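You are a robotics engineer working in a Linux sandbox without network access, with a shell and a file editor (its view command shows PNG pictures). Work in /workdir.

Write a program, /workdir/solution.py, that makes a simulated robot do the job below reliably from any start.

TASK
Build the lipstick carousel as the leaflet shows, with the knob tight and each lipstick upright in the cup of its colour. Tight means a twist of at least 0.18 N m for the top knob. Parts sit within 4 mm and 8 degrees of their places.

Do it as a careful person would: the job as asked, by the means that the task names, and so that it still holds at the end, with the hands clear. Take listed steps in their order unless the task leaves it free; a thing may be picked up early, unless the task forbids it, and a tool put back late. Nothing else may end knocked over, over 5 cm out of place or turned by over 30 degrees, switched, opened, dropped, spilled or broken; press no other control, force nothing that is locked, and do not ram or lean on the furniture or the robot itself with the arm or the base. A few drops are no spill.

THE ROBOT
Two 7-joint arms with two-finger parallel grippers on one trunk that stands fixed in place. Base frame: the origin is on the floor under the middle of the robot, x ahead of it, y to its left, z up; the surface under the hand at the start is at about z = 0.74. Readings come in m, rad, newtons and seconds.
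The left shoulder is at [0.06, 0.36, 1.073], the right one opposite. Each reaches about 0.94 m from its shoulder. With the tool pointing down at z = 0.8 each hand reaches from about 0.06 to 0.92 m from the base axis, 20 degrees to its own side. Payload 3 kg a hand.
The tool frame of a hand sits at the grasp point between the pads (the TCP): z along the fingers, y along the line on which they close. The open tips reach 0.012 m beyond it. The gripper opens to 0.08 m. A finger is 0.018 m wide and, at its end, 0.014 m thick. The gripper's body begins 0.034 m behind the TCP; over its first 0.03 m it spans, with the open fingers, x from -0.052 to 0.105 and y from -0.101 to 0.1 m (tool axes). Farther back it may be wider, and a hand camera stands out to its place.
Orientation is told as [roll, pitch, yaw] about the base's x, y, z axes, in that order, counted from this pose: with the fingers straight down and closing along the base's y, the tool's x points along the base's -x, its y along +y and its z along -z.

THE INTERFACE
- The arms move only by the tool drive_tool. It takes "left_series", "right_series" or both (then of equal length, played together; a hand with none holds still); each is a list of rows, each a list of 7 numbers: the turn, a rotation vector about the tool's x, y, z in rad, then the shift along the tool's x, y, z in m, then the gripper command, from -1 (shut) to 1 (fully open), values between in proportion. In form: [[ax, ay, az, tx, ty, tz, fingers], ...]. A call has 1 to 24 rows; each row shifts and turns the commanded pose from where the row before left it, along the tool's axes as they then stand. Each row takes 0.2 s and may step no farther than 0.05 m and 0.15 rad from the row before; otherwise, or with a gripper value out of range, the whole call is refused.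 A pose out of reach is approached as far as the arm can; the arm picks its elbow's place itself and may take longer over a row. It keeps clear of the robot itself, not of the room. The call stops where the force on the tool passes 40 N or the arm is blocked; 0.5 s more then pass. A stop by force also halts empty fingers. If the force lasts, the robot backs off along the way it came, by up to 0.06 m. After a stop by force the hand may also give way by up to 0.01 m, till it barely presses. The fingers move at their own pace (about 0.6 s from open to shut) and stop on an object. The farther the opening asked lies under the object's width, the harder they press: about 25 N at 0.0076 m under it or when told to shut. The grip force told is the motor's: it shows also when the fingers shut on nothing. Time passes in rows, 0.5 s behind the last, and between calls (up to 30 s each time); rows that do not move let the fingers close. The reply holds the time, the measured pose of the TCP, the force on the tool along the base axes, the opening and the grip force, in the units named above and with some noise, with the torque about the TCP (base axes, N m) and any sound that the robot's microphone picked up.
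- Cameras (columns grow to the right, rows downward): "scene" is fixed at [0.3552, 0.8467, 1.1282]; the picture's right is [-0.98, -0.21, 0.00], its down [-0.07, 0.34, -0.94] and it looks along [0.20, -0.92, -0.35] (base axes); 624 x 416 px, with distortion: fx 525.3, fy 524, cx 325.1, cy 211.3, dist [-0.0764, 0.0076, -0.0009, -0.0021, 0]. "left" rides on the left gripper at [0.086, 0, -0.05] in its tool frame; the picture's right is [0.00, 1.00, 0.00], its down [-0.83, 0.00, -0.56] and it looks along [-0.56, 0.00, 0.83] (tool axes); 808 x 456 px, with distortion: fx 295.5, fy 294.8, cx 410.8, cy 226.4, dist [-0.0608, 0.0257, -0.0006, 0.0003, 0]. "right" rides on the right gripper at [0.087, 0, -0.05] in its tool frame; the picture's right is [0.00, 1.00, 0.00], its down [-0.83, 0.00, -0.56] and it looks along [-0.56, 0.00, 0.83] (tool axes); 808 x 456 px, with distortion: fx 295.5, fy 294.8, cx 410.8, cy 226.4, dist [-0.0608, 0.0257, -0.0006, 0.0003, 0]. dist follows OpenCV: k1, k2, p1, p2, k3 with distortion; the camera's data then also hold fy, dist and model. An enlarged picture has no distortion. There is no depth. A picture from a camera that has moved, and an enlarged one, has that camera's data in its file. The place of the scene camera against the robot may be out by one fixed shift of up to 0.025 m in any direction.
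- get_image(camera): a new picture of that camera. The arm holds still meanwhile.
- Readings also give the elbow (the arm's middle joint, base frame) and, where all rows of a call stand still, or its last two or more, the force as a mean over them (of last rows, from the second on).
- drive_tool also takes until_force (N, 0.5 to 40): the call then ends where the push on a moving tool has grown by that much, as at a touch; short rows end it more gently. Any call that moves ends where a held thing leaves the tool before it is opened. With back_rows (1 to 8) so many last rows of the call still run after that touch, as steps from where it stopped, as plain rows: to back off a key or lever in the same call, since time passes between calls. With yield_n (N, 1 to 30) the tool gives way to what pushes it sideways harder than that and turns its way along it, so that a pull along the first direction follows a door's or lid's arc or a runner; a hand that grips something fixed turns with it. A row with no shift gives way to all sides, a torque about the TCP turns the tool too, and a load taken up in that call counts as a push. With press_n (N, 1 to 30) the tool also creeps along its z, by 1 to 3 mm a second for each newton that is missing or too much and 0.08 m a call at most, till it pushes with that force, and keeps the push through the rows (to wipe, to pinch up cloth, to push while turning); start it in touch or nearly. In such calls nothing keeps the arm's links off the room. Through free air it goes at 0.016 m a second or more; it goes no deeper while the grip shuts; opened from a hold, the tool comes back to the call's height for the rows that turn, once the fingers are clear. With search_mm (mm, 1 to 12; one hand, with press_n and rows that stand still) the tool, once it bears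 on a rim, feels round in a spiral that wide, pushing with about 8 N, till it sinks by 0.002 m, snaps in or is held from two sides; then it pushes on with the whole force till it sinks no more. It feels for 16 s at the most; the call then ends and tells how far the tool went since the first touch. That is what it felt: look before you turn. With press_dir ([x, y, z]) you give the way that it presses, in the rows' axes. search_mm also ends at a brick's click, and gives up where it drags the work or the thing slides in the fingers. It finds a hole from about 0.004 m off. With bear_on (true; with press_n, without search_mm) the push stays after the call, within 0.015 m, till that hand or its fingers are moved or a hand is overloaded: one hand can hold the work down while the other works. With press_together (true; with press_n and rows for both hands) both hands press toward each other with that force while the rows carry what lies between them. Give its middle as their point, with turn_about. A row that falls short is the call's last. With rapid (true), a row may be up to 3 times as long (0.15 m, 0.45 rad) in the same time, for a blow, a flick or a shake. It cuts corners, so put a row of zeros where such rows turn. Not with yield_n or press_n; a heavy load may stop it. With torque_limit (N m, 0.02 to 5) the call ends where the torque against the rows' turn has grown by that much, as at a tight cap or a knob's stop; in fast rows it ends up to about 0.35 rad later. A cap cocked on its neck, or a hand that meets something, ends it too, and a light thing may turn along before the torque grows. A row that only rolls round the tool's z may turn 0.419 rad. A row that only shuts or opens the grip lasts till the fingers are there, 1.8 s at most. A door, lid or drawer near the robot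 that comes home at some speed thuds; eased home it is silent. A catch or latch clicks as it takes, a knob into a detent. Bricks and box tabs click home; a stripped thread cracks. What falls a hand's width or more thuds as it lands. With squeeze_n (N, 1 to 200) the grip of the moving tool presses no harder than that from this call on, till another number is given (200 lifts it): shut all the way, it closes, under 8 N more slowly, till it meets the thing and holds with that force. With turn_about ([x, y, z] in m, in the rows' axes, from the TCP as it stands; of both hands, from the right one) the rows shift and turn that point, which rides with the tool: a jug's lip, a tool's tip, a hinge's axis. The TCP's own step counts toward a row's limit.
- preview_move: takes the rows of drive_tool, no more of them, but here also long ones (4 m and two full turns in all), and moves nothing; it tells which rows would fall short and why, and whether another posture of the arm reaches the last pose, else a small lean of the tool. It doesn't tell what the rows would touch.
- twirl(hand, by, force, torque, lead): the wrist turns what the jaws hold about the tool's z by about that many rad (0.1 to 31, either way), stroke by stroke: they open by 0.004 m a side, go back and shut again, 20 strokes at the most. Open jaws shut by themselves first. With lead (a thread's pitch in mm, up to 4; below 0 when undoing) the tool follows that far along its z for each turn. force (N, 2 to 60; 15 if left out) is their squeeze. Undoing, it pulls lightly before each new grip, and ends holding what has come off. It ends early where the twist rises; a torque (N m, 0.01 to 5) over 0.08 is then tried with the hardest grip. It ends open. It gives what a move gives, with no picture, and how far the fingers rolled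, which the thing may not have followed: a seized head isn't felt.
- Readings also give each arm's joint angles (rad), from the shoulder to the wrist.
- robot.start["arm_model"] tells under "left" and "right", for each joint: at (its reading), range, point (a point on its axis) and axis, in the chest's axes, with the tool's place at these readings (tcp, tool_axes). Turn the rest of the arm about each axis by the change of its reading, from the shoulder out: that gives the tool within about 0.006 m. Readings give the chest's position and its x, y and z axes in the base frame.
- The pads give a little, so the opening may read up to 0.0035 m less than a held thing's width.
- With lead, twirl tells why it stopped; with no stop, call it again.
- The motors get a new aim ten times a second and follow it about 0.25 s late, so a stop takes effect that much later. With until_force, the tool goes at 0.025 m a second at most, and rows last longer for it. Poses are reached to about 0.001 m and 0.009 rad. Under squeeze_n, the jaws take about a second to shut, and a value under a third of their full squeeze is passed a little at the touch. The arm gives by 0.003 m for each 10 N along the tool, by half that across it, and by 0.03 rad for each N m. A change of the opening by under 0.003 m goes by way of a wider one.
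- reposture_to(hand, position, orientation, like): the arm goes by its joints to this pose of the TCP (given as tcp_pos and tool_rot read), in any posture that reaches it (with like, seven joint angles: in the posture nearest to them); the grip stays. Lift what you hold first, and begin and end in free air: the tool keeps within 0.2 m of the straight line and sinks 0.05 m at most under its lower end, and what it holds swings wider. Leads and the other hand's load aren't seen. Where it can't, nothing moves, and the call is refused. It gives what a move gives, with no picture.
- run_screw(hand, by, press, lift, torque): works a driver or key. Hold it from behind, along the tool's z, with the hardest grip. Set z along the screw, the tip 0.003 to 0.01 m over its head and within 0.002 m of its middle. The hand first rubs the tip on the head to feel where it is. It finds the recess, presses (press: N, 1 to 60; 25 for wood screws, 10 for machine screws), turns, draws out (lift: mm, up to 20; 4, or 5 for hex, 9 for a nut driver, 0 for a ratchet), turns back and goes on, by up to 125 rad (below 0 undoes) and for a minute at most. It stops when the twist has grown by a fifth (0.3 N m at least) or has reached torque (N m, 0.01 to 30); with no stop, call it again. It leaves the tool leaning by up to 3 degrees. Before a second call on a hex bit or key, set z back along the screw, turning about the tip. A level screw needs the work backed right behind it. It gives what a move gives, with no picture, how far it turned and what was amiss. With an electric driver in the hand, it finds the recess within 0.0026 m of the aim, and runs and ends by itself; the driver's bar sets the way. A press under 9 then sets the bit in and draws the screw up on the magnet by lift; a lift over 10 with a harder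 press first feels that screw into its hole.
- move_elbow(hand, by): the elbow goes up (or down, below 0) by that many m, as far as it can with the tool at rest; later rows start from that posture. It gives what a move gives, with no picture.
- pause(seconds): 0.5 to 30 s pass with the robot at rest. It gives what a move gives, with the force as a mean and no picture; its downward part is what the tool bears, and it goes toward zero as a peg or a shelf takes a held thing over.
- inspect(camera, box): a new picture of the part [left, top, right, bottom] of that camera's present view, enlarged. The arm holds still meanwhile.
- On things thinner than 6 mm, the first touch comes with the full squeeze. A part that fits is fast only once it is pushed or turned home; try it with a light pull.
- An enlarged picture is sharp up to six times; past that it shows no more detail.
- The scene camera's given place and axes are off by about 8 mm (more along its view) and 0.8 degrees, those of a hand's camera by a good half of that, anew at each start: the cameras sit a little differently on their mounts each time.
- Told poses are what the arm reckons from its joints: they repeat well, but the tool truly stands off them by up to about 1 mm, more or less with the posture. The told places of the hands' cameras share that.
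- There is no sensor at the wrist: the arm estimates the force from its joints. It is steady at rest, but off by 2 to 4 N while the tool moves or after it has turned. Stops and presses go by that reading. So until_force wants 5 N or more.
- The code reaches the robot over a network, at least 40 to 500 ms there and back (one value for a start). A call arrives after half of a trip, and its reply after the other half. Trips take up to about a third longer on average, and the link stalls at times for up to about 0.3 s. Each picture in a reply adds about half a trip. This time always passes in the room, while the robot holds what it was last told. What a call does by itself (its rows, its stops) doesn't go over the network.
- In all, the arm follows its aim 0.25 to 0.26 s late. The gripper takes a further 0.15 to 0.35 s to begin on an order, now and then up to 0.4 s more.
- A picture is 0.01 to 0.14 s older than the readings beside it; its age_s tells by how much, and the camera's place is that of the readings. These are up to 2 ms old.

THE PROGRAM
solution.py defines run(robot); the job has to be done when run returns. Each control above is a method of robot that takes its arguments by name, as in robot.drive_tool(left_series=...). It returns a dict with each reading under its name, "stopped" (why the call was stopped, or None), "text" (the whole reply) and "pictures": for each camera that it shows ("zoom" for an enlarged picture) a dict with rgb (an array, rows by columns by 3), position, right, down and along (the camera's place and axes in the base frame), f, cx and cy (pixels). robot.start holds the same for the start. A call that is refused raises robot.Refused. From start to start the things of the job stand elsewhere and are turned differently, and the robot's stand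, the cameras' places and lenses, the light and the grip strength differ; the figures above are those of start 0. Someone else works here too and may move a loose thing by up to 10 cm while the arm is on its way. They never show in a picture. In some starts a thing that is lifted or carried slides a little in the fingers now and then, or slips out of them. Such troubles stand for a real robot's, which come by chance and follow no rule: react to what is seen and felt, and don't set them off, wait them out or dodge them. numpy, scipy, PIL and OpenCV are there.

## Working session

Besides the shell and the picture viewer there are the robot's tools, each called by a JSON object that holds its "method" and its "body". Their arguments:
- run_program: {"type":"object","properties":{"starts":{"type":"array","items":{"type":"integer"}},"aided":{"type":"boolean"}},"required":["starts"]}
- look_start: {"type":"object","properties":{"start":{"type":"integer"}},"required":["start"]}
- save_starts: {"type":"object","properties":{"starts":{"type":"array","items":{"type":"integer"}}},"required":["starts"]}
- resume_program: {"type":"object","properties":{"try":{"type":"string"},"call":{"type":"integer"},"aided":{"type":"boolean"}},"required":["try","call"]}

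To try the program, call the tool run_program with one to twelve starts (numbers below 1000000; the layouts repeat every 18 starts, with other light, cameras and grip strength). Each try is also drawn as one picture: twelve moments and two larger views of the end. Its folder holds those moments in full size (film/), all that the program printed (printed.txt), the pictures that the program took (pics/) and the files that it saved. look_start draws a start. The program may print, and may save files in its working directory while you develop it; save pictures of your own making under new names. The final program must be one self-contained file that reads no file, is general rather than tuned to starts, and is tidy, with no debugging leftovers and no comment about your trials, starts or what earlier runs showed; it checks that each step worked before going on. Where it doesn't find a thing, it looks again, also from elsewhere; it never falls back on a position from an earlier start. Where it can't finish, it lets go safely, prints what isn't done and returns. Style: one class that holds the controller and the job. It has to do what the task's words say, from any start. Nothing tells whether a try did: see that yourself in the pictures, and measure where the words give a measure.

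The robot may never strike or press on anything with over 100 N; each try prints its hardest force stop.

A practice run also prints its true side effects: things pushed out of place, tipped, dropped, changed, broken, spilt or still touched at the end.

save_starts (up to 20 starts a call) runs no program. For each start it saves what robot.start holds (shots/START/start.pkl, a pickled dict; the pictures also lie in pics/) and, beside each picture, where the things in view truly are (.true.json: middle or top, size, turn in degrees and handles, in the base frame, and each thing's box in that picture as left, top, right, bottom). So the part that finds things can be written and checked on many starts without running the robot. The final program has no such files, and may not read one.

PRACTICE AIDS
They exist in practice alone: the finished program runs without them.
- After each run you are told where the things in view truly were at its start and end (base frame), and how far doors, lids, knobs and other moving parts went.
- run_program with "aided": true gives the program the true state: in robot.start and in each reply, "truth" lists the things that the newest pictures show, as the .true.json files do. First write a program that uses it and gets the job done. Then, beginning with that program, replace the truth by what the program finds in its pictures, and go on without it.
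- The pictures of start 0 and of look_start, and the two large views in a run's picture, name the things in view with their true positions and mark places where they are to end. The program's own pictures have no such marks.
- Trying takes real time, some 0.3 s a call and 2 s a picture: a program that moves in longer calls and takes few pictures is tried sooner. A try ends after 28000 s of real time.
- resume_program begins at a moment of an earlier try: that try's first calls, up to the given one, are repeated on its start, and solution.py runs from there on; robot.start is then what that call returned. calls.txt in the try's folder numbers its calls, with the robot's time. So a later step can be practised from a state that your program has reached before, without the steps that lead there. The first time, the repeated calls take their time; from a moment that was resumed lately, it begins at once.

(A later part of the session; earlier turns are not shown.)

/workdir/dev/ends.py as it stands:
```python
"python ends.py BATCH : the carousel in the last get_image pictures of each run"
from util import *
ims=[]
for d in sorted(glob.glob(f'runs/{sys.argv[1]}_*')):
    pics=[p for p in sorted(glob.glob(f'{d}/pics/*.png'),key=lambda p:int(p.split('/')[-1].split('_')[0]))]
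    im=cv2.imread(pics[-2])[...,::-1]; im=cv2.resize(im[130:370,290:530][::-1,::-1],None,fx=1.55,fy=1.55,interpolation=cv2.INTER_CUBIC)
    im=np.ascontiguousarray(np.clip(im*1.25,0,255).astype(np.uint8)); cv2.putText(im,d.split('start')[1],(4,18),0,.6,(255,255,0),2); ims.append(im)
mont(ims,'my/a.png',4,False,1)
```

```bash
cd /workdir && cat src/30_search.py && cat dev/util.py && cat dev/lg.sh
```

```text
# ----------------------------------------------------------------------- finding things

GRID = 2 * MM


def tinted(view, tint):
    """A picture of how well each pixel suits a colour of the models, from 0 to 255."""
    if not view.tints:
        tones = tone(cv2.resize(view.rgb, None, fx=0.5, fy=0.5)) - view.arm.table_tone
        view.tints = [np.uint8(255 * likeness(tones, k)) for k in range(len(COLOURS))]
    return cv2.resize(view.tints[tint], view.rgb.shape[1::-1])


def evidence_maps(views, others, area):
    """Returns a function that maps the edges or a colour at a height, as the views agree."""
    xs, ys = np.meshgrid(*(np.arange(low, high, GRID) for low, high in area))
    size, coarse = xs.shape[::-1], np.dstack([xs, ys, 0 * xs])[2::5, 2::5]

    def from_above(view, image, z):
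        plane = [[GRID, 0, area[0][0]], [0, GRID, area[1][0]], [0, 0, z], [0, 0, 1]]
        return cv2.warpPerspective(image, view.lens @ inv(camera_of(view))[:3] @ plane, size,
                                   flags=cv2.INTER_LINEAR | cv2.WARP_INVERSE_MAP)

    @cache
    def trust(index, z):
        view, points = views[index], coarse.reshape(-1, 3) + z * UP
        eye = camera_of(view)[:3, 3]
        seen = sample(view.rgb, project(view, coarse + z * UP)[0]).any(2).ravel()
        for screen in view.screens + [other for other in others if other.name == "leaflet"]:
            seen[seen] = ~hidden_by(screen.shape, screen.pose, points[seen], eye, 0)
        weight = seen / (1 + (norm((points - eye)[:, :2], axis=1) / 0.3) ** 2)
        return weight.reshape(coarse.shape[:2]).astype(np.float32)

    @cache
    def evidence(z, tint):
        total, weights = 0, 0.1
        for index, view in enumerate(views):
            if tint is None:
                field = edge_field(from_above(view, view.rgb, z))
                value = (field[..., 0] + 1j * field[..., 1]) / (field[..., 2] + 1)
            else:
                value = from_above(view, tinted(view, tint), z) / np.float32(255)
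            weight = cv2.resize(trust(index, z), size)
            total, weights = total + weight * value, weights + weight
        return total / weights if tint is None else np.float16(total / weights)

    return evidence


def likelihood(shape, rest, evidence, stride):
    """Maps how well a model in a resting pose suits the evidence at each place of the area."""
    ways, edges = shape.edges[:, 3:] @ rest[:3, :3].T, carried(rest, shape.edges[:, :3])
    level = (abs(ways[:, 2]) < 0.1) & (edges[:, 2] > TABLE + 3 * MM)
    level &= ~hidden_by(shape, rest, edges, 100 * UP, -0.6 * MM)
    cores = carried(rest, shape.skin[:, :3] - 2 * MM * shape.skin[:, 3:6])
    probes = [(edges[k], None, -complex(ways[k, 0], -ways[k, 1]) ** 2)
              for k in np.flatnonzero(level)[::level.sum() // 40 + 1]]
    probes += [(cores[k], int(shape.skin[k, 6]), 1.0)
               for k in range(0, len(cores), len(cores) // 50 + 1)]
    total = None
    for (x, y, z), tint, factor in probes:
        down, right = round(y / GRID), round(x / GRID)
        layer = evidence(round(z / 0.008 + 0.25) * 0.008, tint)
        if total is None:
            total = np.zeros(np.floor_divide(layer.shape, stride), np.float32)
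        layer = layer[down % stride::stride, right % stride::stride]
        source, target = (tuple(slice(max(sign * k, 0), max(n + min(sign * k, 0), 0)) for k, n in
                                zip((down // stride, right // stride), total.shape))
                          for sign in (1, -1))
        total[target] += (layer[source] * factor).real
    return total / len(probes)


def likely_poses(shape, rests, evidence, area):
    """Yields poses on the table, from those at which the evidence suits a model best."""
    stride = 2 if shape.size > 0.05 else 1
    maps = np.array([likelihood(shape, rest, evidence, stride) for rest in rests])
    best = maps.max(0)
    while best.max() > max(0.4 * maps.max(), 0.15):
        row, column = np.unravel_index(np.argmax(best), best.shape)
        place = np.array(area)[:, 0] + GRID * stride * np.array([column, row])
        yield pose((*place, 0)) @ rests[np.argmax(maps[:, row, column])]
        cv2.circle(best, (int(column), int(row)), int(max(0.6 * shape.size, 0.02) / GRID / stride),
                   0, -1)


def lying_pose(name):
    """A part on its side at height 0, with its top toward x."""
    frame = pose(turn=(0, TURN / 4, 0)) @ spin(TURN / 4) @ pose(-MODELS[name].middle)
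    return raised(frame, -carried(frame, MODELS[name].cloud)[:, 2].min())


def resting_poses(name, level, fallen):
    """Yields a list of poses for each way in which a part may rest on a level."""
    shape = MODELS[name]
    angles = (spaced(-0.3, 0.3, 0.024) if name == "leaflet"
              else spaced(0, shape.period, 5 * MM / shape.radius))
    yield [raised(spin(angle), level) for angle in angles]
    if fallen and name.endswith(("divider", "sleeve", "knob", "lipstick")):
        yield [raised(spin(angle), level) @ lying_pose(name)
               for angle in spaced(0, TURN, 6 * MM / shape.size)]


def overlap(thing, other):
    """Whether the middle of one thing lies in the other."""
    middle = carried(thing.pose, thing.shape.middle)
    if other.name == "leaflet":
        x, y, _ = carried(inv(other.pose), middle)
        return x > 0 and abs(y) < other.shape.cloud[:, 1].max()
    x, y, z = carried(inv(other.pose), middle)
    inside = np.hypot(x, y) < other.shape.radius + 0.005 and -0.02 < z < other.shape.height + 0.04
    return inside and (other.name != "divider" or abs(y) < 0.012)


def table_slack(thing, shift=0.005, rise=0.003):
    return [shift, shift, rise, 0, 0, 0.1 if thing.shape.period or is_lying(thing) else 0]


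def slack_along(frame, slack):
    """A slack that is given along the axes of a frame, in the form that fit takes."""
    return block_diag(frame[:3, :3], frame[:3, :3]) * slack


def search(wanted, views, others, area=WORK_AREA, spread=0.005, least=0.42, level=TABLE,
           fallen=False):
    """Looks for the wanted things in the views, and gives a pose to each one that it finds."""
    evidence, sites = evidence_maps(views, others, area), []
    names = [thing.name for thing in wanted]
    for name, rests in ((name, rests) for name in dict.fromkeys(names)
                        for rests in resting_poses(name, level, fallen)):
        offers = (Record(name=name, shape=MODELS[name], pose=guess)
                  for guess in likely_poses(MODELS[name], rests, evidence, area))
        free = (offer for offer in offers if not any(overlap(offer, other) for other in others))
        for offer in islice(free, 2 * names.count(name) + 3):
            fit([([offer], table_slack(offer, spread))], views, others, spread)
            if name.endswith("turntable") and match(offer, views, others).score > 0.2:
                turn_to_fit(offer, views)
                fit([([offer], table_slack(offer, spread))], views, others, spread)
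            offer.score = match(offer, views, others).score
            DEBUG(offer, match(offer, views, others))  #dev
            if offer.score > least and not any(overlap(offer, other) for other in others):
                site = next((site for site in sites if overlap(offer, site[0])), None)
                sites.append([offer]) if site is None else site.append(offer)
    choices = [[max(site, key=lambda offer: offer.score * (offer.name == name)) for site in sites]
               for name in names]
    scores = np.array([[offer.score * (offer.name == name) for offer in row]
                       for name, row in zip(names, choices)])
    for row, column in zip(*linear_sum_assignment(scores, maximize=True)):
        if scores[row, column]:
            wanted[row].pose = choices[row][column].pose


import os
os.environ['OMP_NUM_THREADS']=os.environ['OPENBLAS_NUM_THREADS']='1'
import sys,glob,pickle,time,json
sys.path.insert(0,'/workdir/dev'); os.chdir('/workdir')
from sol import *
import sol
from mont import mont
cv2.setNumThreads(1)
np.set_printoptions(suppress=True,precision=3,linewidth=220)
FILES=sorted(glob.glob('runs/01[012]*/D.pkl'),key=lambda f:int(f.split('start')[1].split('/')[0])%18)
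def num(f): return int(f.split('start')[1].split('/')[0])
def new_arm(n): return Record(name=n,side=1 if n=='left' else -1,shoulder=np.array([.06,.36 if n=='left' else -.36,1.073]),shift=np.zeros(3),mount_error=np.eye(4),table_tone=np.zeros(3))
def kind(n):
    n=n.replace('new ','')
    return {'carousel base':'base','black collar':'washer','top knob':'knob','thrust bearing':'bearing','large pink turntable':'large turntable','spacer sleeve':'sleeve','small cream turntable':'small turntable'}.get(n,n)
def load(f):
    D=pickle.load(open(f,'rb')); arms={n:new_arm(n) for n in ('left','right')}; V=[]; T={}
    for p in D:
        p['rgb']=cv2.imdecode(p['rgb'],1); v=make_view(p,arms[p['hand']],[Record(shape=gripper(round(p.get('width',0.08)/MM)),pose=told_camera(p)@inv(CAMERA_MOUNT))]); v.tag=p['tag']; V.append(v)
        for t in p.get('truth') or []: T[t['name'],tuple(np.round(t['centre'],2))]=t
    things=[Record(name=kind(t['name']),shape=MODELS[kind(t['name'])],pose=pose([*t['centre'][:2],t['foot_top_z'][0]],UP*np.radians(t['yaw']))) for t in T.values()]
    return arms,V,things
def draw(view,things,others=None,scale=1,crop=None,gain=1.3):
    im=cv2.resize(np.clip(view.rgb*gain,0,255).astype(np.uint8),None,fx=scale,fy=scale,interpolation=cv2.INTER_CUBIC)
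    for t in things:
        X,n=outline(t,view,things if others is None else others)
        for u in (project(view,X)[0]+.5)*scale-.5:
            x,y=np.round(u).astype(int); im[y,x]=(0,255,255)
            if view.lens[0,0]*scale>700: im[y:y+2,x:x+2]=(0,255,255)
    if crop is not None:
        u=((project(view,crop[0])[0]+.5)*scale-.5); im=cv2.getRectSubPix(im,(crop[1],crop[1]),(float(round(u[0]))+.5,float(round(u[1]))+.5))
    return im
def dims(pairs,name):
    "pairs: (thing, view, others); prints corrections of each ring and wall"
    rows=[]; keys={}
    def col(k): return keys.setdefault(k,len(keys))
    for t,v,O in pairs:
        if name not in t.name: continue
        s=edge_offsets(t,v,O,0.001)
        if s is None: continue
        L=carried(inv(t.pose),s.points)*1000; W=s.ways@t.pose[:3,:3]; E=t.shape.edges[:,:3]*1000; C=s.ways@camera_of(v)[:3,:2]
        for X,w,c2,o,n,wt in zip(L,W,C,s.offset*1000,s.noise*1000,s.weight):
            r={col(('t',id(t),k)):w[k] for k in range(3)}; r[col(('t',id(t),3))]=(X[0]*w[1]-X[1]*w[0])/50
            r.update({col(('v',id(t),id(v),k)):c2[k] for k in range(2)})
            d=norm(E-X,axis=1); edge=d.min()<1e-3; T=t.shape.edges[d.argmin(),3:]; c=np.zeros(2); tag=''
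            if t.name=='small turntable':
                for sh in SHADES:
                    q=cup_place(sh)[:2]
                    if norm(X[:2]-q)<15 and (not edge or abs((X[:2]-q)@T[:2])<1e-3): c=q; tag='cup'; r[col(('pitch',0,0,'r'))]=w[:2]@q/norm(q)
            rad=X[:2]-c; R=round(float(norm(rad)),2)
            if t.name=='divider':
                r[col(('y',round(abs(X[1]),2),0,'r'))]=w[1]*np.sign(X[1])
                if abs(T[2])>.5: r[col(('x',round(abs(X[0]),2),0,'r'))]=w[0]*np.sign(X[0])
            elif edge and abs(rad@T[:2])>1e-2:
                k=np.argmin(abs(X[:2])); key=('rib',round(abs(X[k]),2),round(X[2],2)); r[col(key+('r',))]=w[k]*np.sign(X[k]); r[col(key+('z',))]=w[2]
            elif edge:
                key=(tag+'ring',R,round(X[2],2)); r[col(key+('r',))]=w[:2]@rad/R; r[col(key+('z',))]=w[2]
            elif t.name=='knob' and X[2]>t.shape.tubes[0,5]*1000:
                z0=t.shape.tubes[0,5]*1000; q=X-[0,0,z0]; key=('dome',round(norm(q),1),z0); r[col(key+('r',))]=w@q/norm(q); r[col(key+('z',))]=w[2]
            else: r[col((tag+'wall',R,0,'r'))]=w[:2]@rad/R
            rows.append((r,o,n,wt))
    if not rows: return
    import scipy.sparse as sp
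    A=sp.csr_matrix(([x for r in rows for x in r[0].values()],([i for i,r in enumerate(rows) for _ in r[0]],[k for r in rows for k in r[0]])))
    o,n,wt=np.array([r[1:] for r in rows]).T; x=np.zeros(len(keys))
    pr=np.diag([1/{'t':3,'v':.3}.get(k[0],.7)**2 for k in keys])
    for tol in (1,.5,.3,0,0):
        w=.2*wt/n**2/(1+((o-A@x)/np.maximum(1.5*n,tol))**2); H=(A.T@sp.diags(w)@A).toarray()+pr; x=np.linalg.solve(H,A.T@(w*o))
    out=[]
    for k,i in sorted((k,i) for k,i in keys.items() if k[-1]=='r'):
        m=A[:,i].nonzero()[0]; j=keys.get(k[:3]+('z',)); res=(o-A@x)[m]
        out.append(f"{k[0]}({k[1]:g}>{k[1]+x[i]:.2f}"+(f",{k[2]:g}>{k[2]+x[j]:.2f}" if j else '')+f") w{wt[m].mean():.1f} e{np.average(abs(res),weights=w[m]+1e-9):.2f}")
    print(name,len(rows),'; '.join(out))
class _Un(pickle.Unpickler):
    def find_class(s,m,n): return getattr(sol,n) if n=='CarouselBuilder' else super().find_class(m,n)
    def persistent_load(s,k): return MODELS[k[1]] if k[0]=='model' else gripper(k[1]) if k[0]=='gripper' else None
def snaps(run,name=None,calls=None):
    "yields (call, name, job, args) with the views' pictures restored"
    pics=[p for p in sorted(glob.glob(f'runs/{run}/pics/*.png'),key=lambda p:int(p.split('/')[-1].split('_')[0])) if '/000_' not in p]
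    f=open(f'runs/{run}/snaps.pkl','rb')
    while f.peek(1):
        n,nm,truth,args=_Un(f).load()
        if name not in(None,nm) or calls and n not in calls: continue
        for a in args:
            for v in a if isinstance(a,list) else []:
                if hasattr(v,'source'):
                    w=make_view({**v.source[1],'rgb':cv2.imread(pics[v.source[0]])[...,::-1]},v.arm,v.screens); vars(v).update(vars(w)); v.file=pics[v.source[0]]
        job=CarouselBuilder.__new__(CarouselBuilder); vars(job).update(args[0])
        sol._D.truth=truth; sol._D.n=n; sol._D.log=sys.stdout
        yield n,nm,job,args[1:]
#!/bin/sh
# compact log view: dev/lg.sh RUN [extra exclusions]
grep -v -E "bias|settle|survey|watcher| track |${2:-zzzz}" /workdir/runs/$1/log.txt | sed 's/stopped in row/STOP/g; s/ (\(left\|right\) hand): the force on the tool changed by as much as was asked; the commanded pose now lies on the row.s line, as far along as the tool got/ force/; s/ (\(left\|right\) hand): the torque grew by the amount asked; the commanded pose is now the measured one/ torque/; s/TEXT drive_tool/T/; s/  */ /g' | cut -c1-230
```

```bash
cd /workdir && sh dev/lg.sh 026_start231 corner | cut -c1-220 | head -120
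```

```text
26 arms (([1.9 2.2 0.8] [ -5.6 -5.1 -13. ] [ 0.1 -0.4 0.2]) ([-4. -0.6 -2.8] [-15.9 3.7 3.2] [-0.6 0.4 -0.6]))
26 == bearing 46.4 left 4.3 0.0536 (0.2939 -1.207) [ 0. 0. -25.] 
29 pick bearing [0.2955 0.0883 0.7405] 0.80/0.91/0.69
31 pick bearing [0.2956 0.0882 0.7402] 0.80/0.87/0.69 0.78/0.73/0.68
33 lower [-0.1 -0.5 -0.2] None (-0.8 0.8 0.4)
34 held [ 0. 0.7 13.3] 0.0389 29.1 (-0.6 0.8 0.4)
38 in hand [-0.7 0.6 0.4] [-1.8 -1.2 -0. ]
38 load bearing [0.2902 -0.0970 0.9224] 0.56/0.59/0.55 0.79/0.36/0.48
38 error [-0.7 1.3 0.7] [ 6.3 6.4 -3.4]
40 lower [0.2 0.1 0.2] None (0 -1.7 1)
41 T 108.6 heard: thud
44 seat [-0.2 -0. 0.8] [-0.1 -0. 0. ]
44 seat bearing [0.2911 -0.0966 0.7575] 0.69/0.57/0.66 0.65/0.54/0.65
44 == large turntable 110.8 left 3.5 0.044 (0.2883 0.7595) [ 0. 0. -97.4] 
46 pick large turntable [0.4213 0.3032 0.7447] 2.6 0.84/0.94/0.81
48 pick large turntable [0.4214 0.3031 0.7447] 2.6 0.84/0.94/0.81 0.82/0.90/0.74
50 lower [-0. -0.5 -0.2] None (1.1 -1 0.6)
51 held [ 0.5 0.2 40.8] 0.0302 28.8 (1.5 -1.2 -0.4)
52 elbow (0.1819 0.4699 1.355) (1.932 -0.372 -1.991 2.742 -0.967 0.412 -0.855)
53 TEXT move_elbow 131.6 left hand out of reach, approached as far as the arm can: row 1
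53 elbow (0.1811 0.4139 1.372) (2.19 -0.215 -2.187 2.782 -0.658 0.293 -1.066)
56 in hand [-0. 0.4 -0.3] [ 2.7 -1.8 4.5]
56 load large turntable [0.2920 -0.0962 0.9231] 44.6 0.71/0.84/0.65 0.68/0.44/0.45
56 error [0.5329 -0.5287 1.2893] [-6.3 7.6 -6.7]
59 lower [ 0.7 -0.2 2.2] None (-1.5 -3.4 -1.2)
63 seat [0. 0.8 1.8] [ 1.3 0.3 -7. ]
63 seat large turntable [0.2908 -0.0959 0.7672] 44.6 0.82/0.88/0.75 0.80/0.80/0.76
63 == divider 150.8 left 3.2 0.018 (0.2273 -2.723) [ 0. 0. 90.1] 
66 pick divider [0.3345 0.2738 0.7417] 91.6 0.88/0.50/1.00
67 T 161 left hand out of reach, approached as far as the arm can: row 2 (row 2: joint 4, 7 at its end (1 is at the shoulder); short by 0.01 m and 0.0 rad)
67 SETBACK the left arm was stopped: it falls short of its pose ((0.0181 [0.3403 0.2526 0.8654]) (0.0799 [0.4015 -0.4766 1.0310])) 161
70 elbow (-0.2279 -0.3311 1.225) (0.138 -1.218 0.984 2.813 0.915 1.412 0.572)
71 elbow (-0.059 -0.464 1.359) (0.876 -0.744 0.312 2.89 0.248 0.984 1.129)
73 elbow (-0.191 -0.432 1.269) (0.438 -1.143 0.52 3.033 0.501 1.232 -0.241)
74 TEXT move_elbow 174.8 right hand out of reach, approached as far as the arm can: row 1
74 elbow (-0.191 -0.432 1.269) (0.438 -1.143 0.52 3.033 0.501 1.232 -0.241)
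76 carousel moved [-0.5 -0.8 -1. ]
76 seat [0.4 0.2 0.1] [-4.8 9.4 -8.7]
76 seat divider [0.2580 -0.0631 0.7701] -46.0 -0.09/0.07/0.50 0.03/0.06/0.42 -0.29/0.07/0.43
78 elbow (-0.114 0.6217 1.162) (0.77 -1.438 -0.958 3.03 -0.946 1.491 -0.473)
79 TEXT move_elbow 186.4 left hand out of reach, approached as far as the arm can: row 1
79 elbow (-0.1191 0.6121 1.177) (0.738 -1.395 -0.93 3.033 -0.916 1.449 -0.499)
81 elbow (-0.002 0.6661 1.17) (1.155 -1.417 -0.932 3.032 -0.923 1.482 0.813)
82 TEXT move_elbow 191.3 left hand out of reach, approached as far as the arm can: row 1
82 elbow (-0.002 0.6661 1.17) (1.155 -1.415 -0.932 3.032 -0.923 1.482 0.813)
84 found divider [0.3730 0.3546 0.7441] -88.2 lean 90 0.61/0.91/0.79 0.44/0.92/0.79 0.47/0.89/0.79
84 == divider 194.8 left 3.4 0.018 (0.689 -0.3967) [ 0. 0. -90.8] 
85 elbow (0.093 0.6597 1.197) (1.468 -1.335 -0.892 3.032 -0.88 1.405 2.03)
86 TEXT move_elbow 200.3 left hand out of reach, approached as far as the arm can: row 1
86 elbow (0.093 0.6597 1.197) (1.468 -1.335 -0.892 3.032 -0.88 1.405 2.03)
88 T 207.7 left hand out of reach, approached as far as the arm can: row 14 (row 14: joint 1 at its end (1 is at the shoulder); short by 0.023 m and 0.087 rad)
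88 SETBACK the left arm was stopped: it falls short of its pose ((0.0184 [0.3027 -0.1142 0.9578]) (0.0799 [0.3506 -0.6486 1.0608])) 207.7
90 T 216.6 right hand out of reach, approached as far as the arm can: row 13 (row 13: the arm would meet the robot's body; short by 0.004 m and 0.0 rad)
90 SETBACK the right arm was stopped: it falls short of its pose ((0.0184 [0.3500 0.5201 1.0592]) (0.0799 [0.2368 -0.2717 1.0225])) 216.6
90 elbow (0.021 -0.6809 1.119) (1.278 -1.621 -0.726 3.032 -0.738 1.71 1.356)
91 TEXT move_elbow 217.7 right hand out of reach, approached as far as the arm can: row 1
91 elbow (0.0201 -0.6811 1.119) (1.276 -1.621 -0.728 3.03 -0.737 1.71 1.351)
92 T 218.7 right hand out of reach, approached as far as the arm can: row 1 (row 1: the arm would meet the robot's body; short by 0.019 m and 0.017 rad)
92 SETBACK the right arm was stopped: it falls short of its pose ((0.0184 [0.3501 0.5203 1.0591]) (0.0799 [0.2367 -0.2717 1.0226])) 218.7
92 elbow (0.0201 -0.6811 1.119) (1.276 -1.621 -0.728 3.03 -0.737 1.71 1.351)
93 TEXT move_elbow 219.8 right hand out of reach, approached as far as the arm can: row 1
93 elbow (0.0201 -0.6811 1.119) (1.276 -1.621 -0.728 3.03 -0.737 1.71 1.351)
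94 T 220.8 right hand out of reach, approached as far as the arm can: row 1 (row 1: the arm would meet the robot's body; short by 0.019 m and 0.017 rad)
94 SETBACK the right arm was stopped: it falls short of its pose ((0.0184 [0.3501 0.5203 1.0591]) (0.0799 [0.2367 -0.2717 1.0226])) 220.8
94 elbow (0.0201 -0.6811 1.119) (1.276 -1.621 -0.728 3.03 -0.737 1.71 1.351)
95 TEXT move_elbow 221.9 right hand out of reach, approached as far as the arm can: row 1
95 elbow (0.0201 -0.6811 1.119) (1.276 -1.621 -0.728 3.03 -0.737 1.71 1.351)
96 T 222.9 right hand out of reach, approached as far as the arm can: row 1 (row 1: the arm would meet the robot's body; short by 0.019 m and 0.017 rad)
96 SETBACK the right arm was stopped: it falls short of its pose ((0.0184 [0.3501 0.5203 1.0591]) (0.0799 [0.2367 -0.2717 1.0226])) 222.9
96 elbow (0.0201 -0.6811 1.119) (1.276 -1.621 -0.728 3.03 -0.737 1.71 1.351)
97 TEXT move_elbow 224 right hand out of reach, approached as far as the arm can: row 1
97 elbow (0.0201 -0.6811 1.119) (1.276 -1.621 -0.728 3.03 -0.737 1.71 1.351)
98 T 225 right hand out of reach, approached as far as the arm can: row 1 (row 1: the arm would meet the robot's body; short by 0.019 m and 0.017 rad)
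98 SETBACK the right arm was stopped: it falls short of its pose ((0.0184 [0.3501 0.5203 1.0591]) (0.0799 [0.2367 -0.2717 1.0226])) 225
98 elbow (0.0201 -0.6811 1.119) (1.276 -1.621 -0.728 3.03 -0.737 1.71 1.351)
99 TEXT move_elbow 226.1 right hand out of reach, approached as far as the arm can: row 1
99 elbow (0.0201 -0.6811 1.119) (1.276 -1.621 -0.728 3.03 -0.737 1.71 1.351)
100 T 227.2 right hand out of reach, approached as far as the arm can: row 1 (row 1: the arm would meet the robot's body; short by 0.019 m and 0.017 rad)
100 SETBACK the right arm was stopped: it falls short of its pose ((0.0184 [0.3501 0.5203 1.0591]) (0.0799 [0.2367 -0.2717 1.0226])) 227.2
100 elbow (-0.1051 0.625 1.169) (0.792 -1.41 -0.976 2.63 -0.963 1.698 0.368)
101 elbow (-0.123 0.4699 1.32) (0.286 -0.894 -0.712 2.697 -0.559 1.251 -0.019)
102 elbow (0.0201 -0.6811 1.119) (1.276 -1.62 -0.73 3.03 -0.737 1.709 1.351)
103 TEXT move_elbow 231.6 right hand out of reach, approached as far as the arm can: row 1
103 elbow (0.0201 -0.6811 1.119) (1.276 -1.62 -0.73 3.03 -0.737 1.709 1.351)
```

```bash
cd /workdir && python dev/ends.py 026 && cat src/20_vision.py
```

```text
# ---------------------------------------------------------------------------- pictures

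def lens_of(picture):
    return np.array([[picture["f"], 0, picture["cx"]],
                     [0, picture.get("fy", picture["f"]), picture["cy"]], [0, 0, 1]], float)


def told_camera(picture):
    axes = np.column_stack([picture["right"], picture["down"], picture["along"]])
    return pose(picture["position"], Rotation.from_matrix(axes).as_rotvec())


def make_view(picture, arm, screens):
    """A picture without distortion; screens are the hands and their loads as they stood."""
    lens, rgb = lens_of(picture), np.ascontiguousarray(picture["rgb"], np.uint8)
    if picture.get("dist") is not None:
        maps = cv2.initUndistortRectifyMap(lens, np.array(picture["dist"], float), None, lens,
                                           rgb.shape[1::-1], cv2.CV_32FC1)
        rgb = cv2.remap(rgb, *maps, cv2.INTER_CUBIC, borderMode=cv2.BORDER_REPLICATE)
    return Record(arm=arm, rgb=rgb, lens=lens, told=told_camera(picture), screens=screens,
                  fields={}, tints=[])


def camera_of(view):
    return pose(view.arm.shift) @ view.told @ view.arm.mount_error


def project(view, points):
    """Pixels and depths of points."""
    rays = carried(inv(camera_of(view)), points) @ view.lens.T
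    return rays[..., :2] / np.maximum(rays[..., 2:], MM), rays[..., 2]


def sample(image, pixels):
    grid = np.asarray(pixels, np.float32).reshape(len(pixels), -1, 2)
    return cv2.remap(image, grid, None, cv2.INTER_LINEAR).reshape(*np.shape(pixels)[:-1], -1)


def hidden_by(shape, frame, points, eye, grow):
    """Tells which points a model hides from the eye, with its solids grown by a margin."""
    back = inv(frame)
    start = carried(back, points)[:, None]
    ray = carried(back, eye) - start + 1e-9
    ray *= 1 - 0.035 / norm(ray, axis=2, keepdims=True)  # ends short of the camera's own housing
    x, y, bore, radius, low, high = shape.tubes.T
    dx, dy, flat = start[..., 0] - x, start[..., 1] - y, ray[..., 0] ** 2 + ray[..., 1] ** 2
    nearest = -(dx * ray[..., 0] + dy * ray[..., 1]) / flat
    outer, inner = (np.sqrt(np.maximum(nearest ** 2 + (r ** 2 - dx ** 2 - dy ** 2) / flat, 0))
                    for r in (radius + grow, np.where(bore > 0, bore - grow, 0)))
    ends = [(z - start[..., 2]) / ray[..., 2] for z in (low - grow, high + grow)]
    enter = np.maximum(np.maximum(np.minimum(*ends), nearest - outer), 0)
    leave = np.minimum(np.minimum(np.maximum(*ends), nearest + outer), 1)
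    hidden = ((enter < leave) & ((enter < nearest - inner) | (leave > nearest + inner))).any(1)
    for slope in set(shape.boxes[:, 6]):
        boxes, axes = shape.boxes[shape.boxes[:, 6] == slope], pose(turn=(0, slope, 0))[:3, :3]
        ends = [(boxes[:, :3] + side * (boxes[:, 3:6] + grow) - start @ axes) / (ray @ axes)
                for side in (-1, 1)]
        hidden |= (np.minimum(*ends).max(2).clip(0) < np.maximum(*ends).min(2).clip(max=1)).any(1)
    return hidden


def in_sight(points, thing, view, others):
    pixels, depth = project(view, points)
    seen = (depth > 0.03) & ((pixels > 6) & (pixels < np.subtract(view.rgb.shape[1::-1], 7))).all(1)
    eye, middle = camera_of(view)[:3, 3], carried(thing.pose, thing.shape.middle)
    screens = [(thing.shape, thing.pose, -0.6 * MM)]
    for other in others + [screen for screen in view.screens if screen.shape is not thing.shape]:
        offset, ray = carried(other.pose, other.shape.middle) - middle, eye - middle
        aside = norm(offset - ray * np.clip(offset @ ray / (ray @ ray), 0, 1))
        if other is not thing and aside < other.shape.size + thing.shape.size:
            screens.append((other.shape, other.pose, 0.8 * MM))
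    for shape, frame, grow in screens:
        seen[seen] = ~hidden_by(shape, frame, points[seen], eye, grow)
    return seen


def outline(thing, view, others):
    """The visible edge points of a thing, and the edges' normals in the picture."""
    camera = camera_of(view)
    eye = carried(inv(thing.pose), camera[:3, 3])
    points = [thing.shape.edges[:, :3]]
    normals = [np.cross(points[0] - eye, thing.shape.edges[:, 3:])]
    x, y, radius, z, slope = thing.shape.walls.T
    grazing = (radius - np.tan(slope) * (eye[2] - z)) / np.hypot(eye[0] - x, eye[1] - y)
    for side in (-1, 1):
        angle = np.arctan2(eye[1] - y, eye[0] - x) + side * np.arccos(grazing.clip(-1, 1))
        cos, sin = np.cos(angle), np.sin(angle)
        points.append(np.c_[x + radius * cos, y + radius * sin, z][abs(grazing) < 1])
        normals.append(np.c_[cos, sin, np.tan(slope)][abs(grazing) < 1])
    points = carried(thing.pose, np.vstack(points))
    normals = np.vstack(normals) @ thing.pose[:3, :3].T @ camera[:3, :2]
    seen = in_sight(points, thing, view, others)
    return points[seen], normals[seen] / (norm(normals[seen], axis=1, keepdims=True) + 1e-12)


def edge_field(image):
    """Edge energy in units of the grain: two channels for its direction, one for its sum."""
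    image = cv2.GaussianBlur(image.astype(np.float32), (0, 0), 0.7)
    dx, dy = (cv2.Scharr(image, -1, *order, scale=1 / 32) for order in ((1, 0), (0, 1)))
    xx, yy, xy, light = (cv2.transform(part, np.ones((1, 3))) for part in
                         (dx * dx, dy * dy, dx * dy, image))
    energy = xx + yy
    grain = 8 * np.median(np.r_[energy[light > 0][::7], 0]) + (0.004 * light) ** 2 + 0.1
    return cv2.merge([(xx - yy) / grain, 2 * xy / grain, energy / grain])


def edge_response(view, level, pixels, normals):
    """Energy of the edges that have these normals, and its share of all there is."""
    if level not in view.fields:
        image = view.rgb.astype(np.float32)
        for _ in range(level):
            image = cv2.pyrDown(image)
        view.fields[level] = edge_field(image)
    field = sample(view.fields[level], pixels / 2 ** level)
    nx, ny = (normals[..., axis].reshape(len(pixels), -1) for axis in (0, 1))
    energy = field[..., 0] * (nx * nx - ny * ny) + field[..., 1] * 2 * nx * ny
    return energy, energy / (field[..., 2] + 1)


def level_for(view, depth, grain):
    """How often a view has to be halved for a pixel to cover about this length."""
    return int(np.clip(np.round(np.log2(grain * view.lens[0, 0] / np.mean(depth))), 0, 4))


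def tone(rgb):
    """Warmth, magenta and brightness of pixels, on a logarithmic scale."""
    mix = np.array([[3, 3, 2], [0, -6, 2], [-3, 3, 2]], np.float32) / 6
    return np.log(np.asarray(rgb, np.float32) + 8) @ mix


def table_tone(views):
    """The tone of the table, the greenest large surface; it tells a camera's cast and gain."""
    grid = list(product(spaced(*WORK_AREA[0], 0.01), spaced(*WORK_AREA[1], 0.01), [TABLE]))
    rgb = np.vstack([sample(view.rgb, project(view, grid)[0]) for view in views])
    tones = tone(rgb[rgb.min(1) > 20])
    low, high = np.percentile(tones[:, 1], (8, 28))
    return np.median(tones[(tones[:, 1] >= low) & (tones[:, 1] <= high)], 0)


def likeness(tones, tints):
    """From 0 to 1: how well tones, taken against the table's, suit colours of the models."""
    colour = np.array(list(COLOURS.values()), np.float32)[tints]
    hue = colour[..., 0] + 1j * (colour[..., 1] - 0.08)
    off = tones - colour[..., :3]
    aside = (off[..., 0] + 1j * off[..., 1]) * (abs(hue) / hue)
    misfit = ((aside.real / (0.03 + 0.28 * abs(hue))) ** 2
              + (aside.imag / (0.03 + 0.06 * abs(hue))) ** 2 + (off[..., 2] / colour[..., 3]) ** 2)
    return 1 / (1 + (misfit / 5) ** 2)


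# ----------------------------------------------------------------------- fitting models

def edge_offsets(thing, view, others, spread):
    """Finds a thing's edges in a view, up to spread (m) from where its pose puts them.

    Returns the edge points, the directions in which they are off, how far, and their weights.
    """
    points, normals = outline(thing, view, others)
    if len(points) < 8:
        return None
    pixels, depth = project(view, points)
    level = level_for(view, depth, min(spread / 3, max(spread / 8, MM)))
    start, metres = pixels, depth / view.lens[0, 0]
    reach = int(spread / metres.mean() / 2 ** level)
    if spread > 2.5 * MM and reach > 1:
        shifts = np.array(list(product(range(-reach, reach + 1), repeat=2)))
        support = edge_response(view, level, pixels[:, None] + shifts * 2 ** level, normals)[1]
        support = support.mean(0) * (1 - 0.15 * (shifts ** 2).sum(1) / reach ** 2)
        start = pixels + shifts[np.argmax(support)] * 2 ** level
    steps = np.arange(-4, 5)
    probes = start[:, None] + normals[:, None] * steps[:, None] * 2 ** level
    energy, share = edge_response(view, level, probes, normals)
    strength = np.sqrt(energy.clip(0))
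    before, here, after = strength[:, :-2], strength[:, 1:-1], strength[:, 2:]
    merit = ((here > before) & (here >= after)) * share[:, 1:-1].clip(0)
    best = np.arange(len(points)), np.argmax(merit * here ** 0.5 / (4 + steps[1:-1] ** 2), 1)
    peak = steps[1:-1] + (after - before) / np.maximum(2 * (2 * here - before - after), 1e-6)
    found = start + normals * peak[best].clip(-4, 4)[:, None] * 2 ** level
    rays = (found - view.lens[:2, 2]) / view.lens.diagonal()[:2]
    ways = np.c_[normals, -(normals * rays).sum(1)] @ camera_of(view)[:3, :3].T
    noise = np.hypot(0.4 * metres * 2 ** level, 0.1 * MM)
    return Record(points=points, ways=ways, noise=noise, weight=merit[best] ** 2,
                  offset=((found - pixels) * normals).sum(1) * metres)


def fit(groups, views, others, spread, cameras=()):
    """Moves things until their edges lie on those in the views, from up to spread (m) away.

    Each group holds things that move alike, and their slack: how far they may be expected to
    shift and turn (m and rad, base axes, or a 6 x 6 root of the covariance). Each item of
    cameras holds an arm to calibrate alongside, and the slack of its mount_error and shift.
    """
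    roots = [np.diag(slack) if np.ndim(slack) == 1 else slack for _, slack in [*groups, *cameras]]
    shares = np.split(block_diag(*roots), np.cumsum([len(root) for root in roots]))
    things = {id(thing): thing for members, _ in groups for thing in members}.values()
    things = [(thing, thing.pose, sum(share for share, (members, _) in zip(shares, groups)
                                      if among(thing, members))) for thing in things]
    arms = [(arm, arm.mount_error, arm.shift, share)
            for (arm, _), share in zip(cameras, shares[len(groups):])]

    def assume(state):
        for thing, start, share in things:
            thing.pose = nudged(start, share @ state)
        for arm, mount_error, shift, share in arms:
            change = share @ state
            arm.mount_error = mount_error @ pose(change[:3], change[3:6])
            arm.shift = shift + change[6:]

    def equations(width):
        yield shares[0][:0], [], [], []
        for (thing, _, share), view in product(things, views):
            seen = edge_offsets(thing, view, others, width)
            if seen is None:
                continue
            slopes = np.c_[seen.ways, np.cross(seen.points - thing.pose[:3, 3], seen.ways)] @ share
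            for arm, _, _, share in arms:
                if arm is view.arm:
                    axes, eye = camera_of(view)[:3, :3], camera_of(view)[:3, 3]
                    levers = np.cross(seen.points - eye, seen.ways)
                    slopes -= np.c_[seen.ways @ axes, levers @ axes, seen.ways] @ share
            yield slopes, seen.offset, seen.noise, seen.weight / np.sqrt(len(seen.points))

    def descend(widths):
        state = np.zeros(shares[0].shape[1])
        for width in widths:
            assume(state)
            slopes, offset, noise, weight = map(np.concatenate, zip(*equations(width)))
            step = np.zeros(len(state))
            for tolerance in (width, width / 2, width / 4, 0):
                misfit = (offset - slopes @ step) / np.maximum(1.5 * noise, tolerance)
                support = weight / (1 + misfit ** 2)
                weighted = slopes.T * support / noise ** 2
                step = np.linalg.solve(weighted @ slopes + np.eye(len(state)),
                                       weighted @ offset - state)
            state += step
        return Record(state=state, support=support.sum())

    fine = [2 * MM, MM, 0.7 * MM]
    coarse = [width for width in (spread, spread / 2.5) if width > 2.5 * MM]
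    assume(max(descend(fine), descend(coarse + fine), key=lambda end: end.support).state)


def skin_tones(thing, view, others):
    """Tones of a thing's surface where it faces the camera, and the colours it should have."""
    points = carried(thing.pose, thing.shape.skin[:, :3])
    rays = camera_of(view)[:3, 3] - points
    facing = (thing.shape.skin[:, 3:6] @ thing.pose[:3, :3].T * rays).sum(1) / norm(rays, axis=1)
    seen = (facing > 0.25) & in_sight(points, thing, view, others)
    tones = tone(sample(view.rgb, project(view, points)[0])) - view.arm.table_tone
    return tones[seen], thing.shape.skin[seen, 6].astype(int)


def match(thing, views, others):
    """How well the views bear out a thing's pose (0 to 1), and how much of it they show."""
    edges, colours = [np.zeros(0)], [np.zeros(0)]
    for view in views:
        points, normals = outline(thing, view, others)
        if len(points):
            pixels, depth = project(view, points)
            level = level_for(view, depth, 0.5 * MM)
            edges.append(edge_response(view, level, pixels[:, None], normals)[1][:, 0])
            colours.append(likeness(*skin_tones(thing, view, others)))
    edges, colours = np.concatenate(edges), np.concatenate(colours)
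    edge, colour = edges.sum() / (len(edges) + 4), (colours.sum() + 0.5) / (len(colours) + 1)
    return Record(score=max(edge, 0) * np.sqrt(colour), edge=edge, colour=colour,
                  shown=len(edges) / (len(thing.shape.edges) + 2 * len(thing.shape.walls)))


def is_seen(thing, views, others):
    result = match(thing, views, others)
    return result.edge > 0.37 and result.colour > 0.15


def turn_to_fit(thing, views):
    """Turns a thing about its own axis to where its edges and colours suit the views best."""
    shape = thing.shape
    frames = [thing.pose @ spin(angle)
              for angle in spaced(-shape.period / 2, shape.period / 2, MM / shape.radius)]
    edges, ahead, skin = (np.array([carried(frame, points) for frame in frames]) for points in (
        shape.edges[:, :3], shape.edges[:, :3] + 0.1 * MM * shape.edges[:, 3:], shape.skin[:, :3]))
    total = 0
    for view in views:
        pixels, depth = project(view, edges)
        normals = (project(view, ahead)[0] - pixels)[..., ::-1] * (1, -1)
        normals /= norm(normals, axis=-1, keepdims=True) + 1e-12
        level = level_for(view, depth.clip(0.03), 0.7 * MM)
        tones = tone(sample(view.rgb, project(view, skin)[0])) - view.arm.table_tone
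        total += (edge_response(view, level, pixels, normals)[1].mean(1)
                  + 0.3 * likeness(tones, shape.skin[:, 6].astype(int)).mean(1))
    thing.pose = frames[np.argmax(total)]
```

View /workdir/my/a.png

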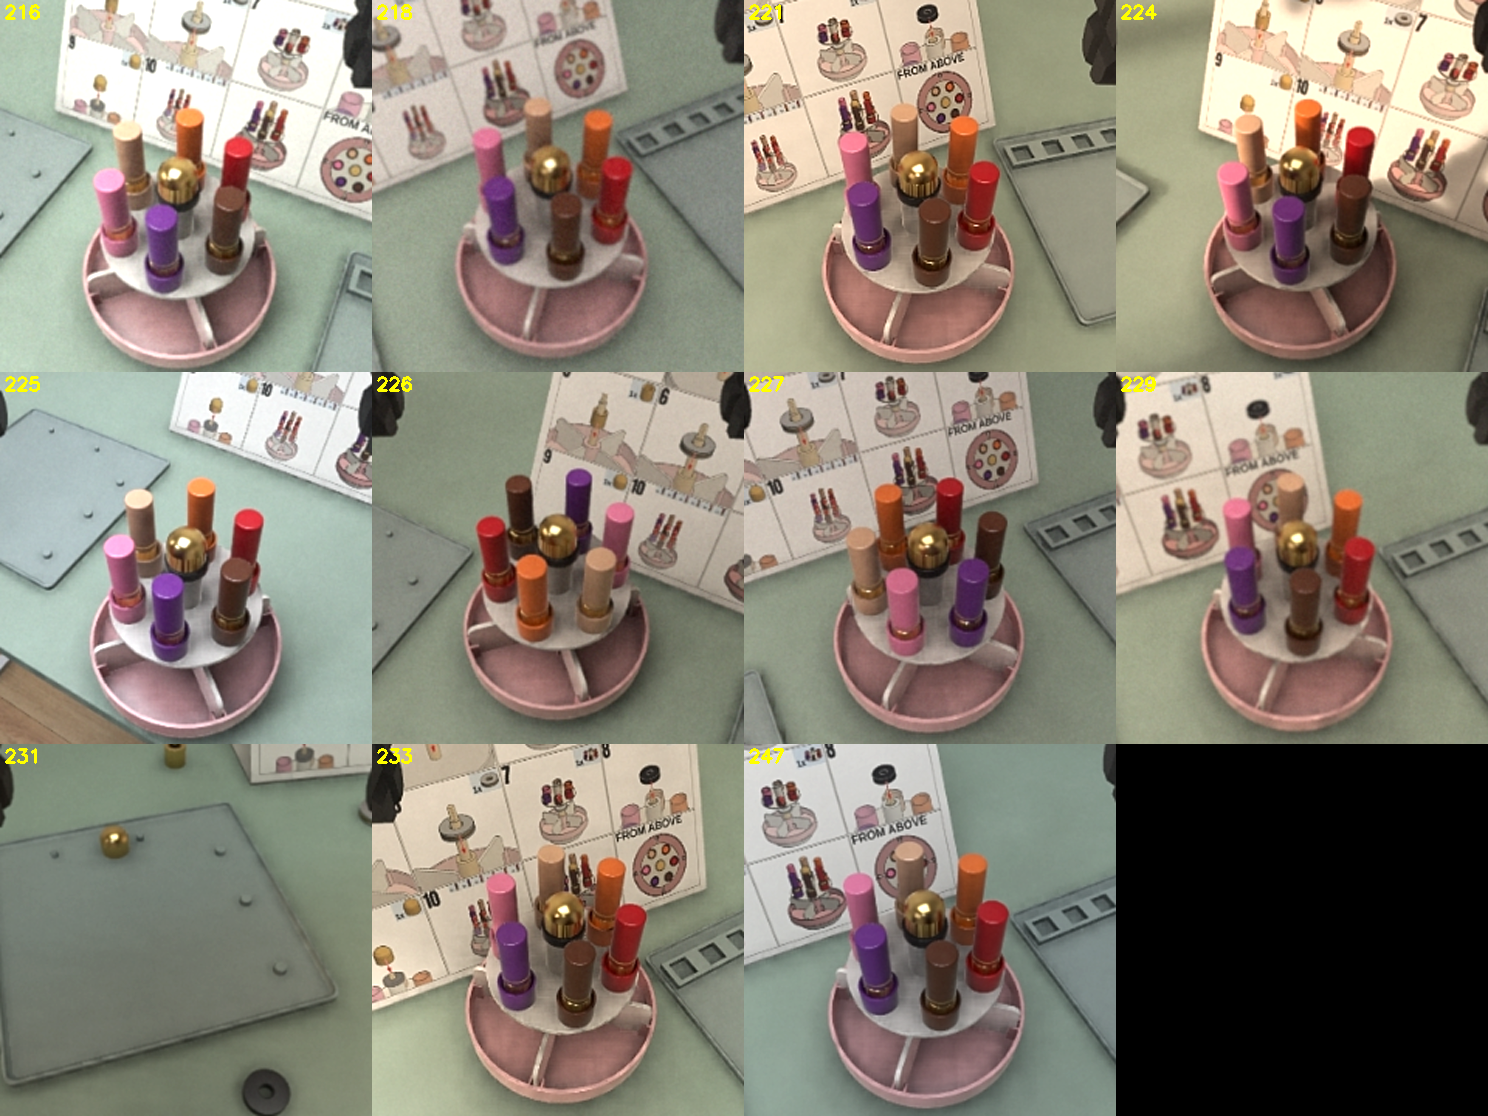

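```bash
cd /workdir && grep survey runs/026_start231/log.txt | sed 's/  */ /g' | cut -c1-330; cat dev/d1.py; ls runs/026_start231
```

```text
26 survey leaflet [0.5912 -0.0826 0.7396] -3.2 0.90/0.97/5.56
26 survey base [0.2909 -0.0969 0.7399] 0.88/0.78/3.25
26 survey bearing [0.2953 0.0876 0.7402] 0.86/0.58/3.28
26 survey large turntable [0.4209 0.3036 0.7448] 2.6 0.69/0.90/5.45
26 survey divider [0.3380 0.2738 0.7416] 90.1 0.50/0.72/4.08
26 survey sleeve [0.6691 0.1952 0.7399] 0.73/0.92/5.59
26 survey small turntable [0.3765 -0.4882 0.7401] 6.0 0.69/0.73/2.43
26 survey washer [0.2853 0.2275 0.7400] 0.88/0.58/3.51
26 survey knob [0.5352 0.2837 0.7446] 0.75/0.84/4.86
26 survey red lipstick [0.2870 -0.3960 0.7406] 0.74/0.82/3.30
26 survey orange lipstick [0.5226 -0.1113 0.7402] 0.79/0.94/7.62
26 survey beige lipstick [0.4793 -0.1335 0.7403] 0.74/0.95/6.01
26 survey pink lipstick [0.4348 -0.1586 0.7403] 0.74/0.90/5.82
26 survey purple lipstick [0.6206 -0.4079 0.7398] 0.73/0.94/6.36
26 survey brown lipstick [0.2801 -0.4883 0.7405] 0.68/0.74/2.57
26 survey bearing [0.5297 0.0165 0.7400] 0.78/0.73/7.94
26 survey divider [0.3417 -0.3784 0.7450] 89.2 0.73/0.49/4.37
26 survey divider [0.4557 -0.3786 0.7447] 89.8 0.70/0.66/5.58
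26 survey divider [0.3799 -0.3786 0.7451] 90.2 0.72/0.51/4.76
"the real survey() on stored views"
from util import *
def one(f):
    arms,V,TR=load(f); t0=time.time(); log=[]
    sol.DEBUG=lambda o,m: log.append((o,o.pose.copy(),m)); sol.LOG=sol.SHOW=sol.SNAP=lambda *a:None
    job=CarouselBuilder(Record(start=pickle.load(open('shots/0/start.pkl','rb'))))
    Q={a.name:[v for v in V if v.arm.name==a.name] for a in job.arms}
    def look(a): v=Q[a.name].pop(0); v.arm=a; return v
    job.look=look; job.glide=lambda *a:None
    job.survey(); T=job.things
    out=f"{num(f)} ({num(f)%18}) {time.time()-t0:.0f}s "
    for n in MODELS:
        near=lambda p: any(t.name==n and t.pose is not None and norm((t.pose-p)[:3,3])<(.1 if n=='leaflet' else .015) for t in T)
        acc=[o.score for o,p,m in log if o.name==n and near(p)]; rej=[o.score for o,p,m in log if o.name==n and not near(p)]
        out+=f"{n[:3]} {(min if n in('divider','bearing') else max)(acc or [0])*100:.0f}/{max(rej+[0])*100:.0f} "
    for t in T:
        if t.pose is None: out+=f"\n   MISSING {t.name}"
    for r in TR:
        c=[t for t in job.standing() if t.name==r.name]
        if c:
            t=min(c,key=lambda t:norm(t.pose[:3,3]-r.pose[:3,3])); e=(t.pose[:3,3]-r.pose[:3,3])*1000; y=wrapped(yaw_of(t.pose)-yaw_of(r.pose),t.shape.period) if t.shape.period else 0
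            if norm(e)>3.5 or abs(y)>0.03: out+=f"\n   OFF {t.name} {e} {y:.3f}"
    print(out,flush=True)
if __name__=='__main__':
    from multiprocessing import Pool
    Pool(2).map(one,[f for f in FILES if len(sys.argv)<2 or str(num(f)) in sys.argv],1)
calls.txt
film
film.png
log.txt
pics
printed.txt
snaps.pkl
solution.py
```

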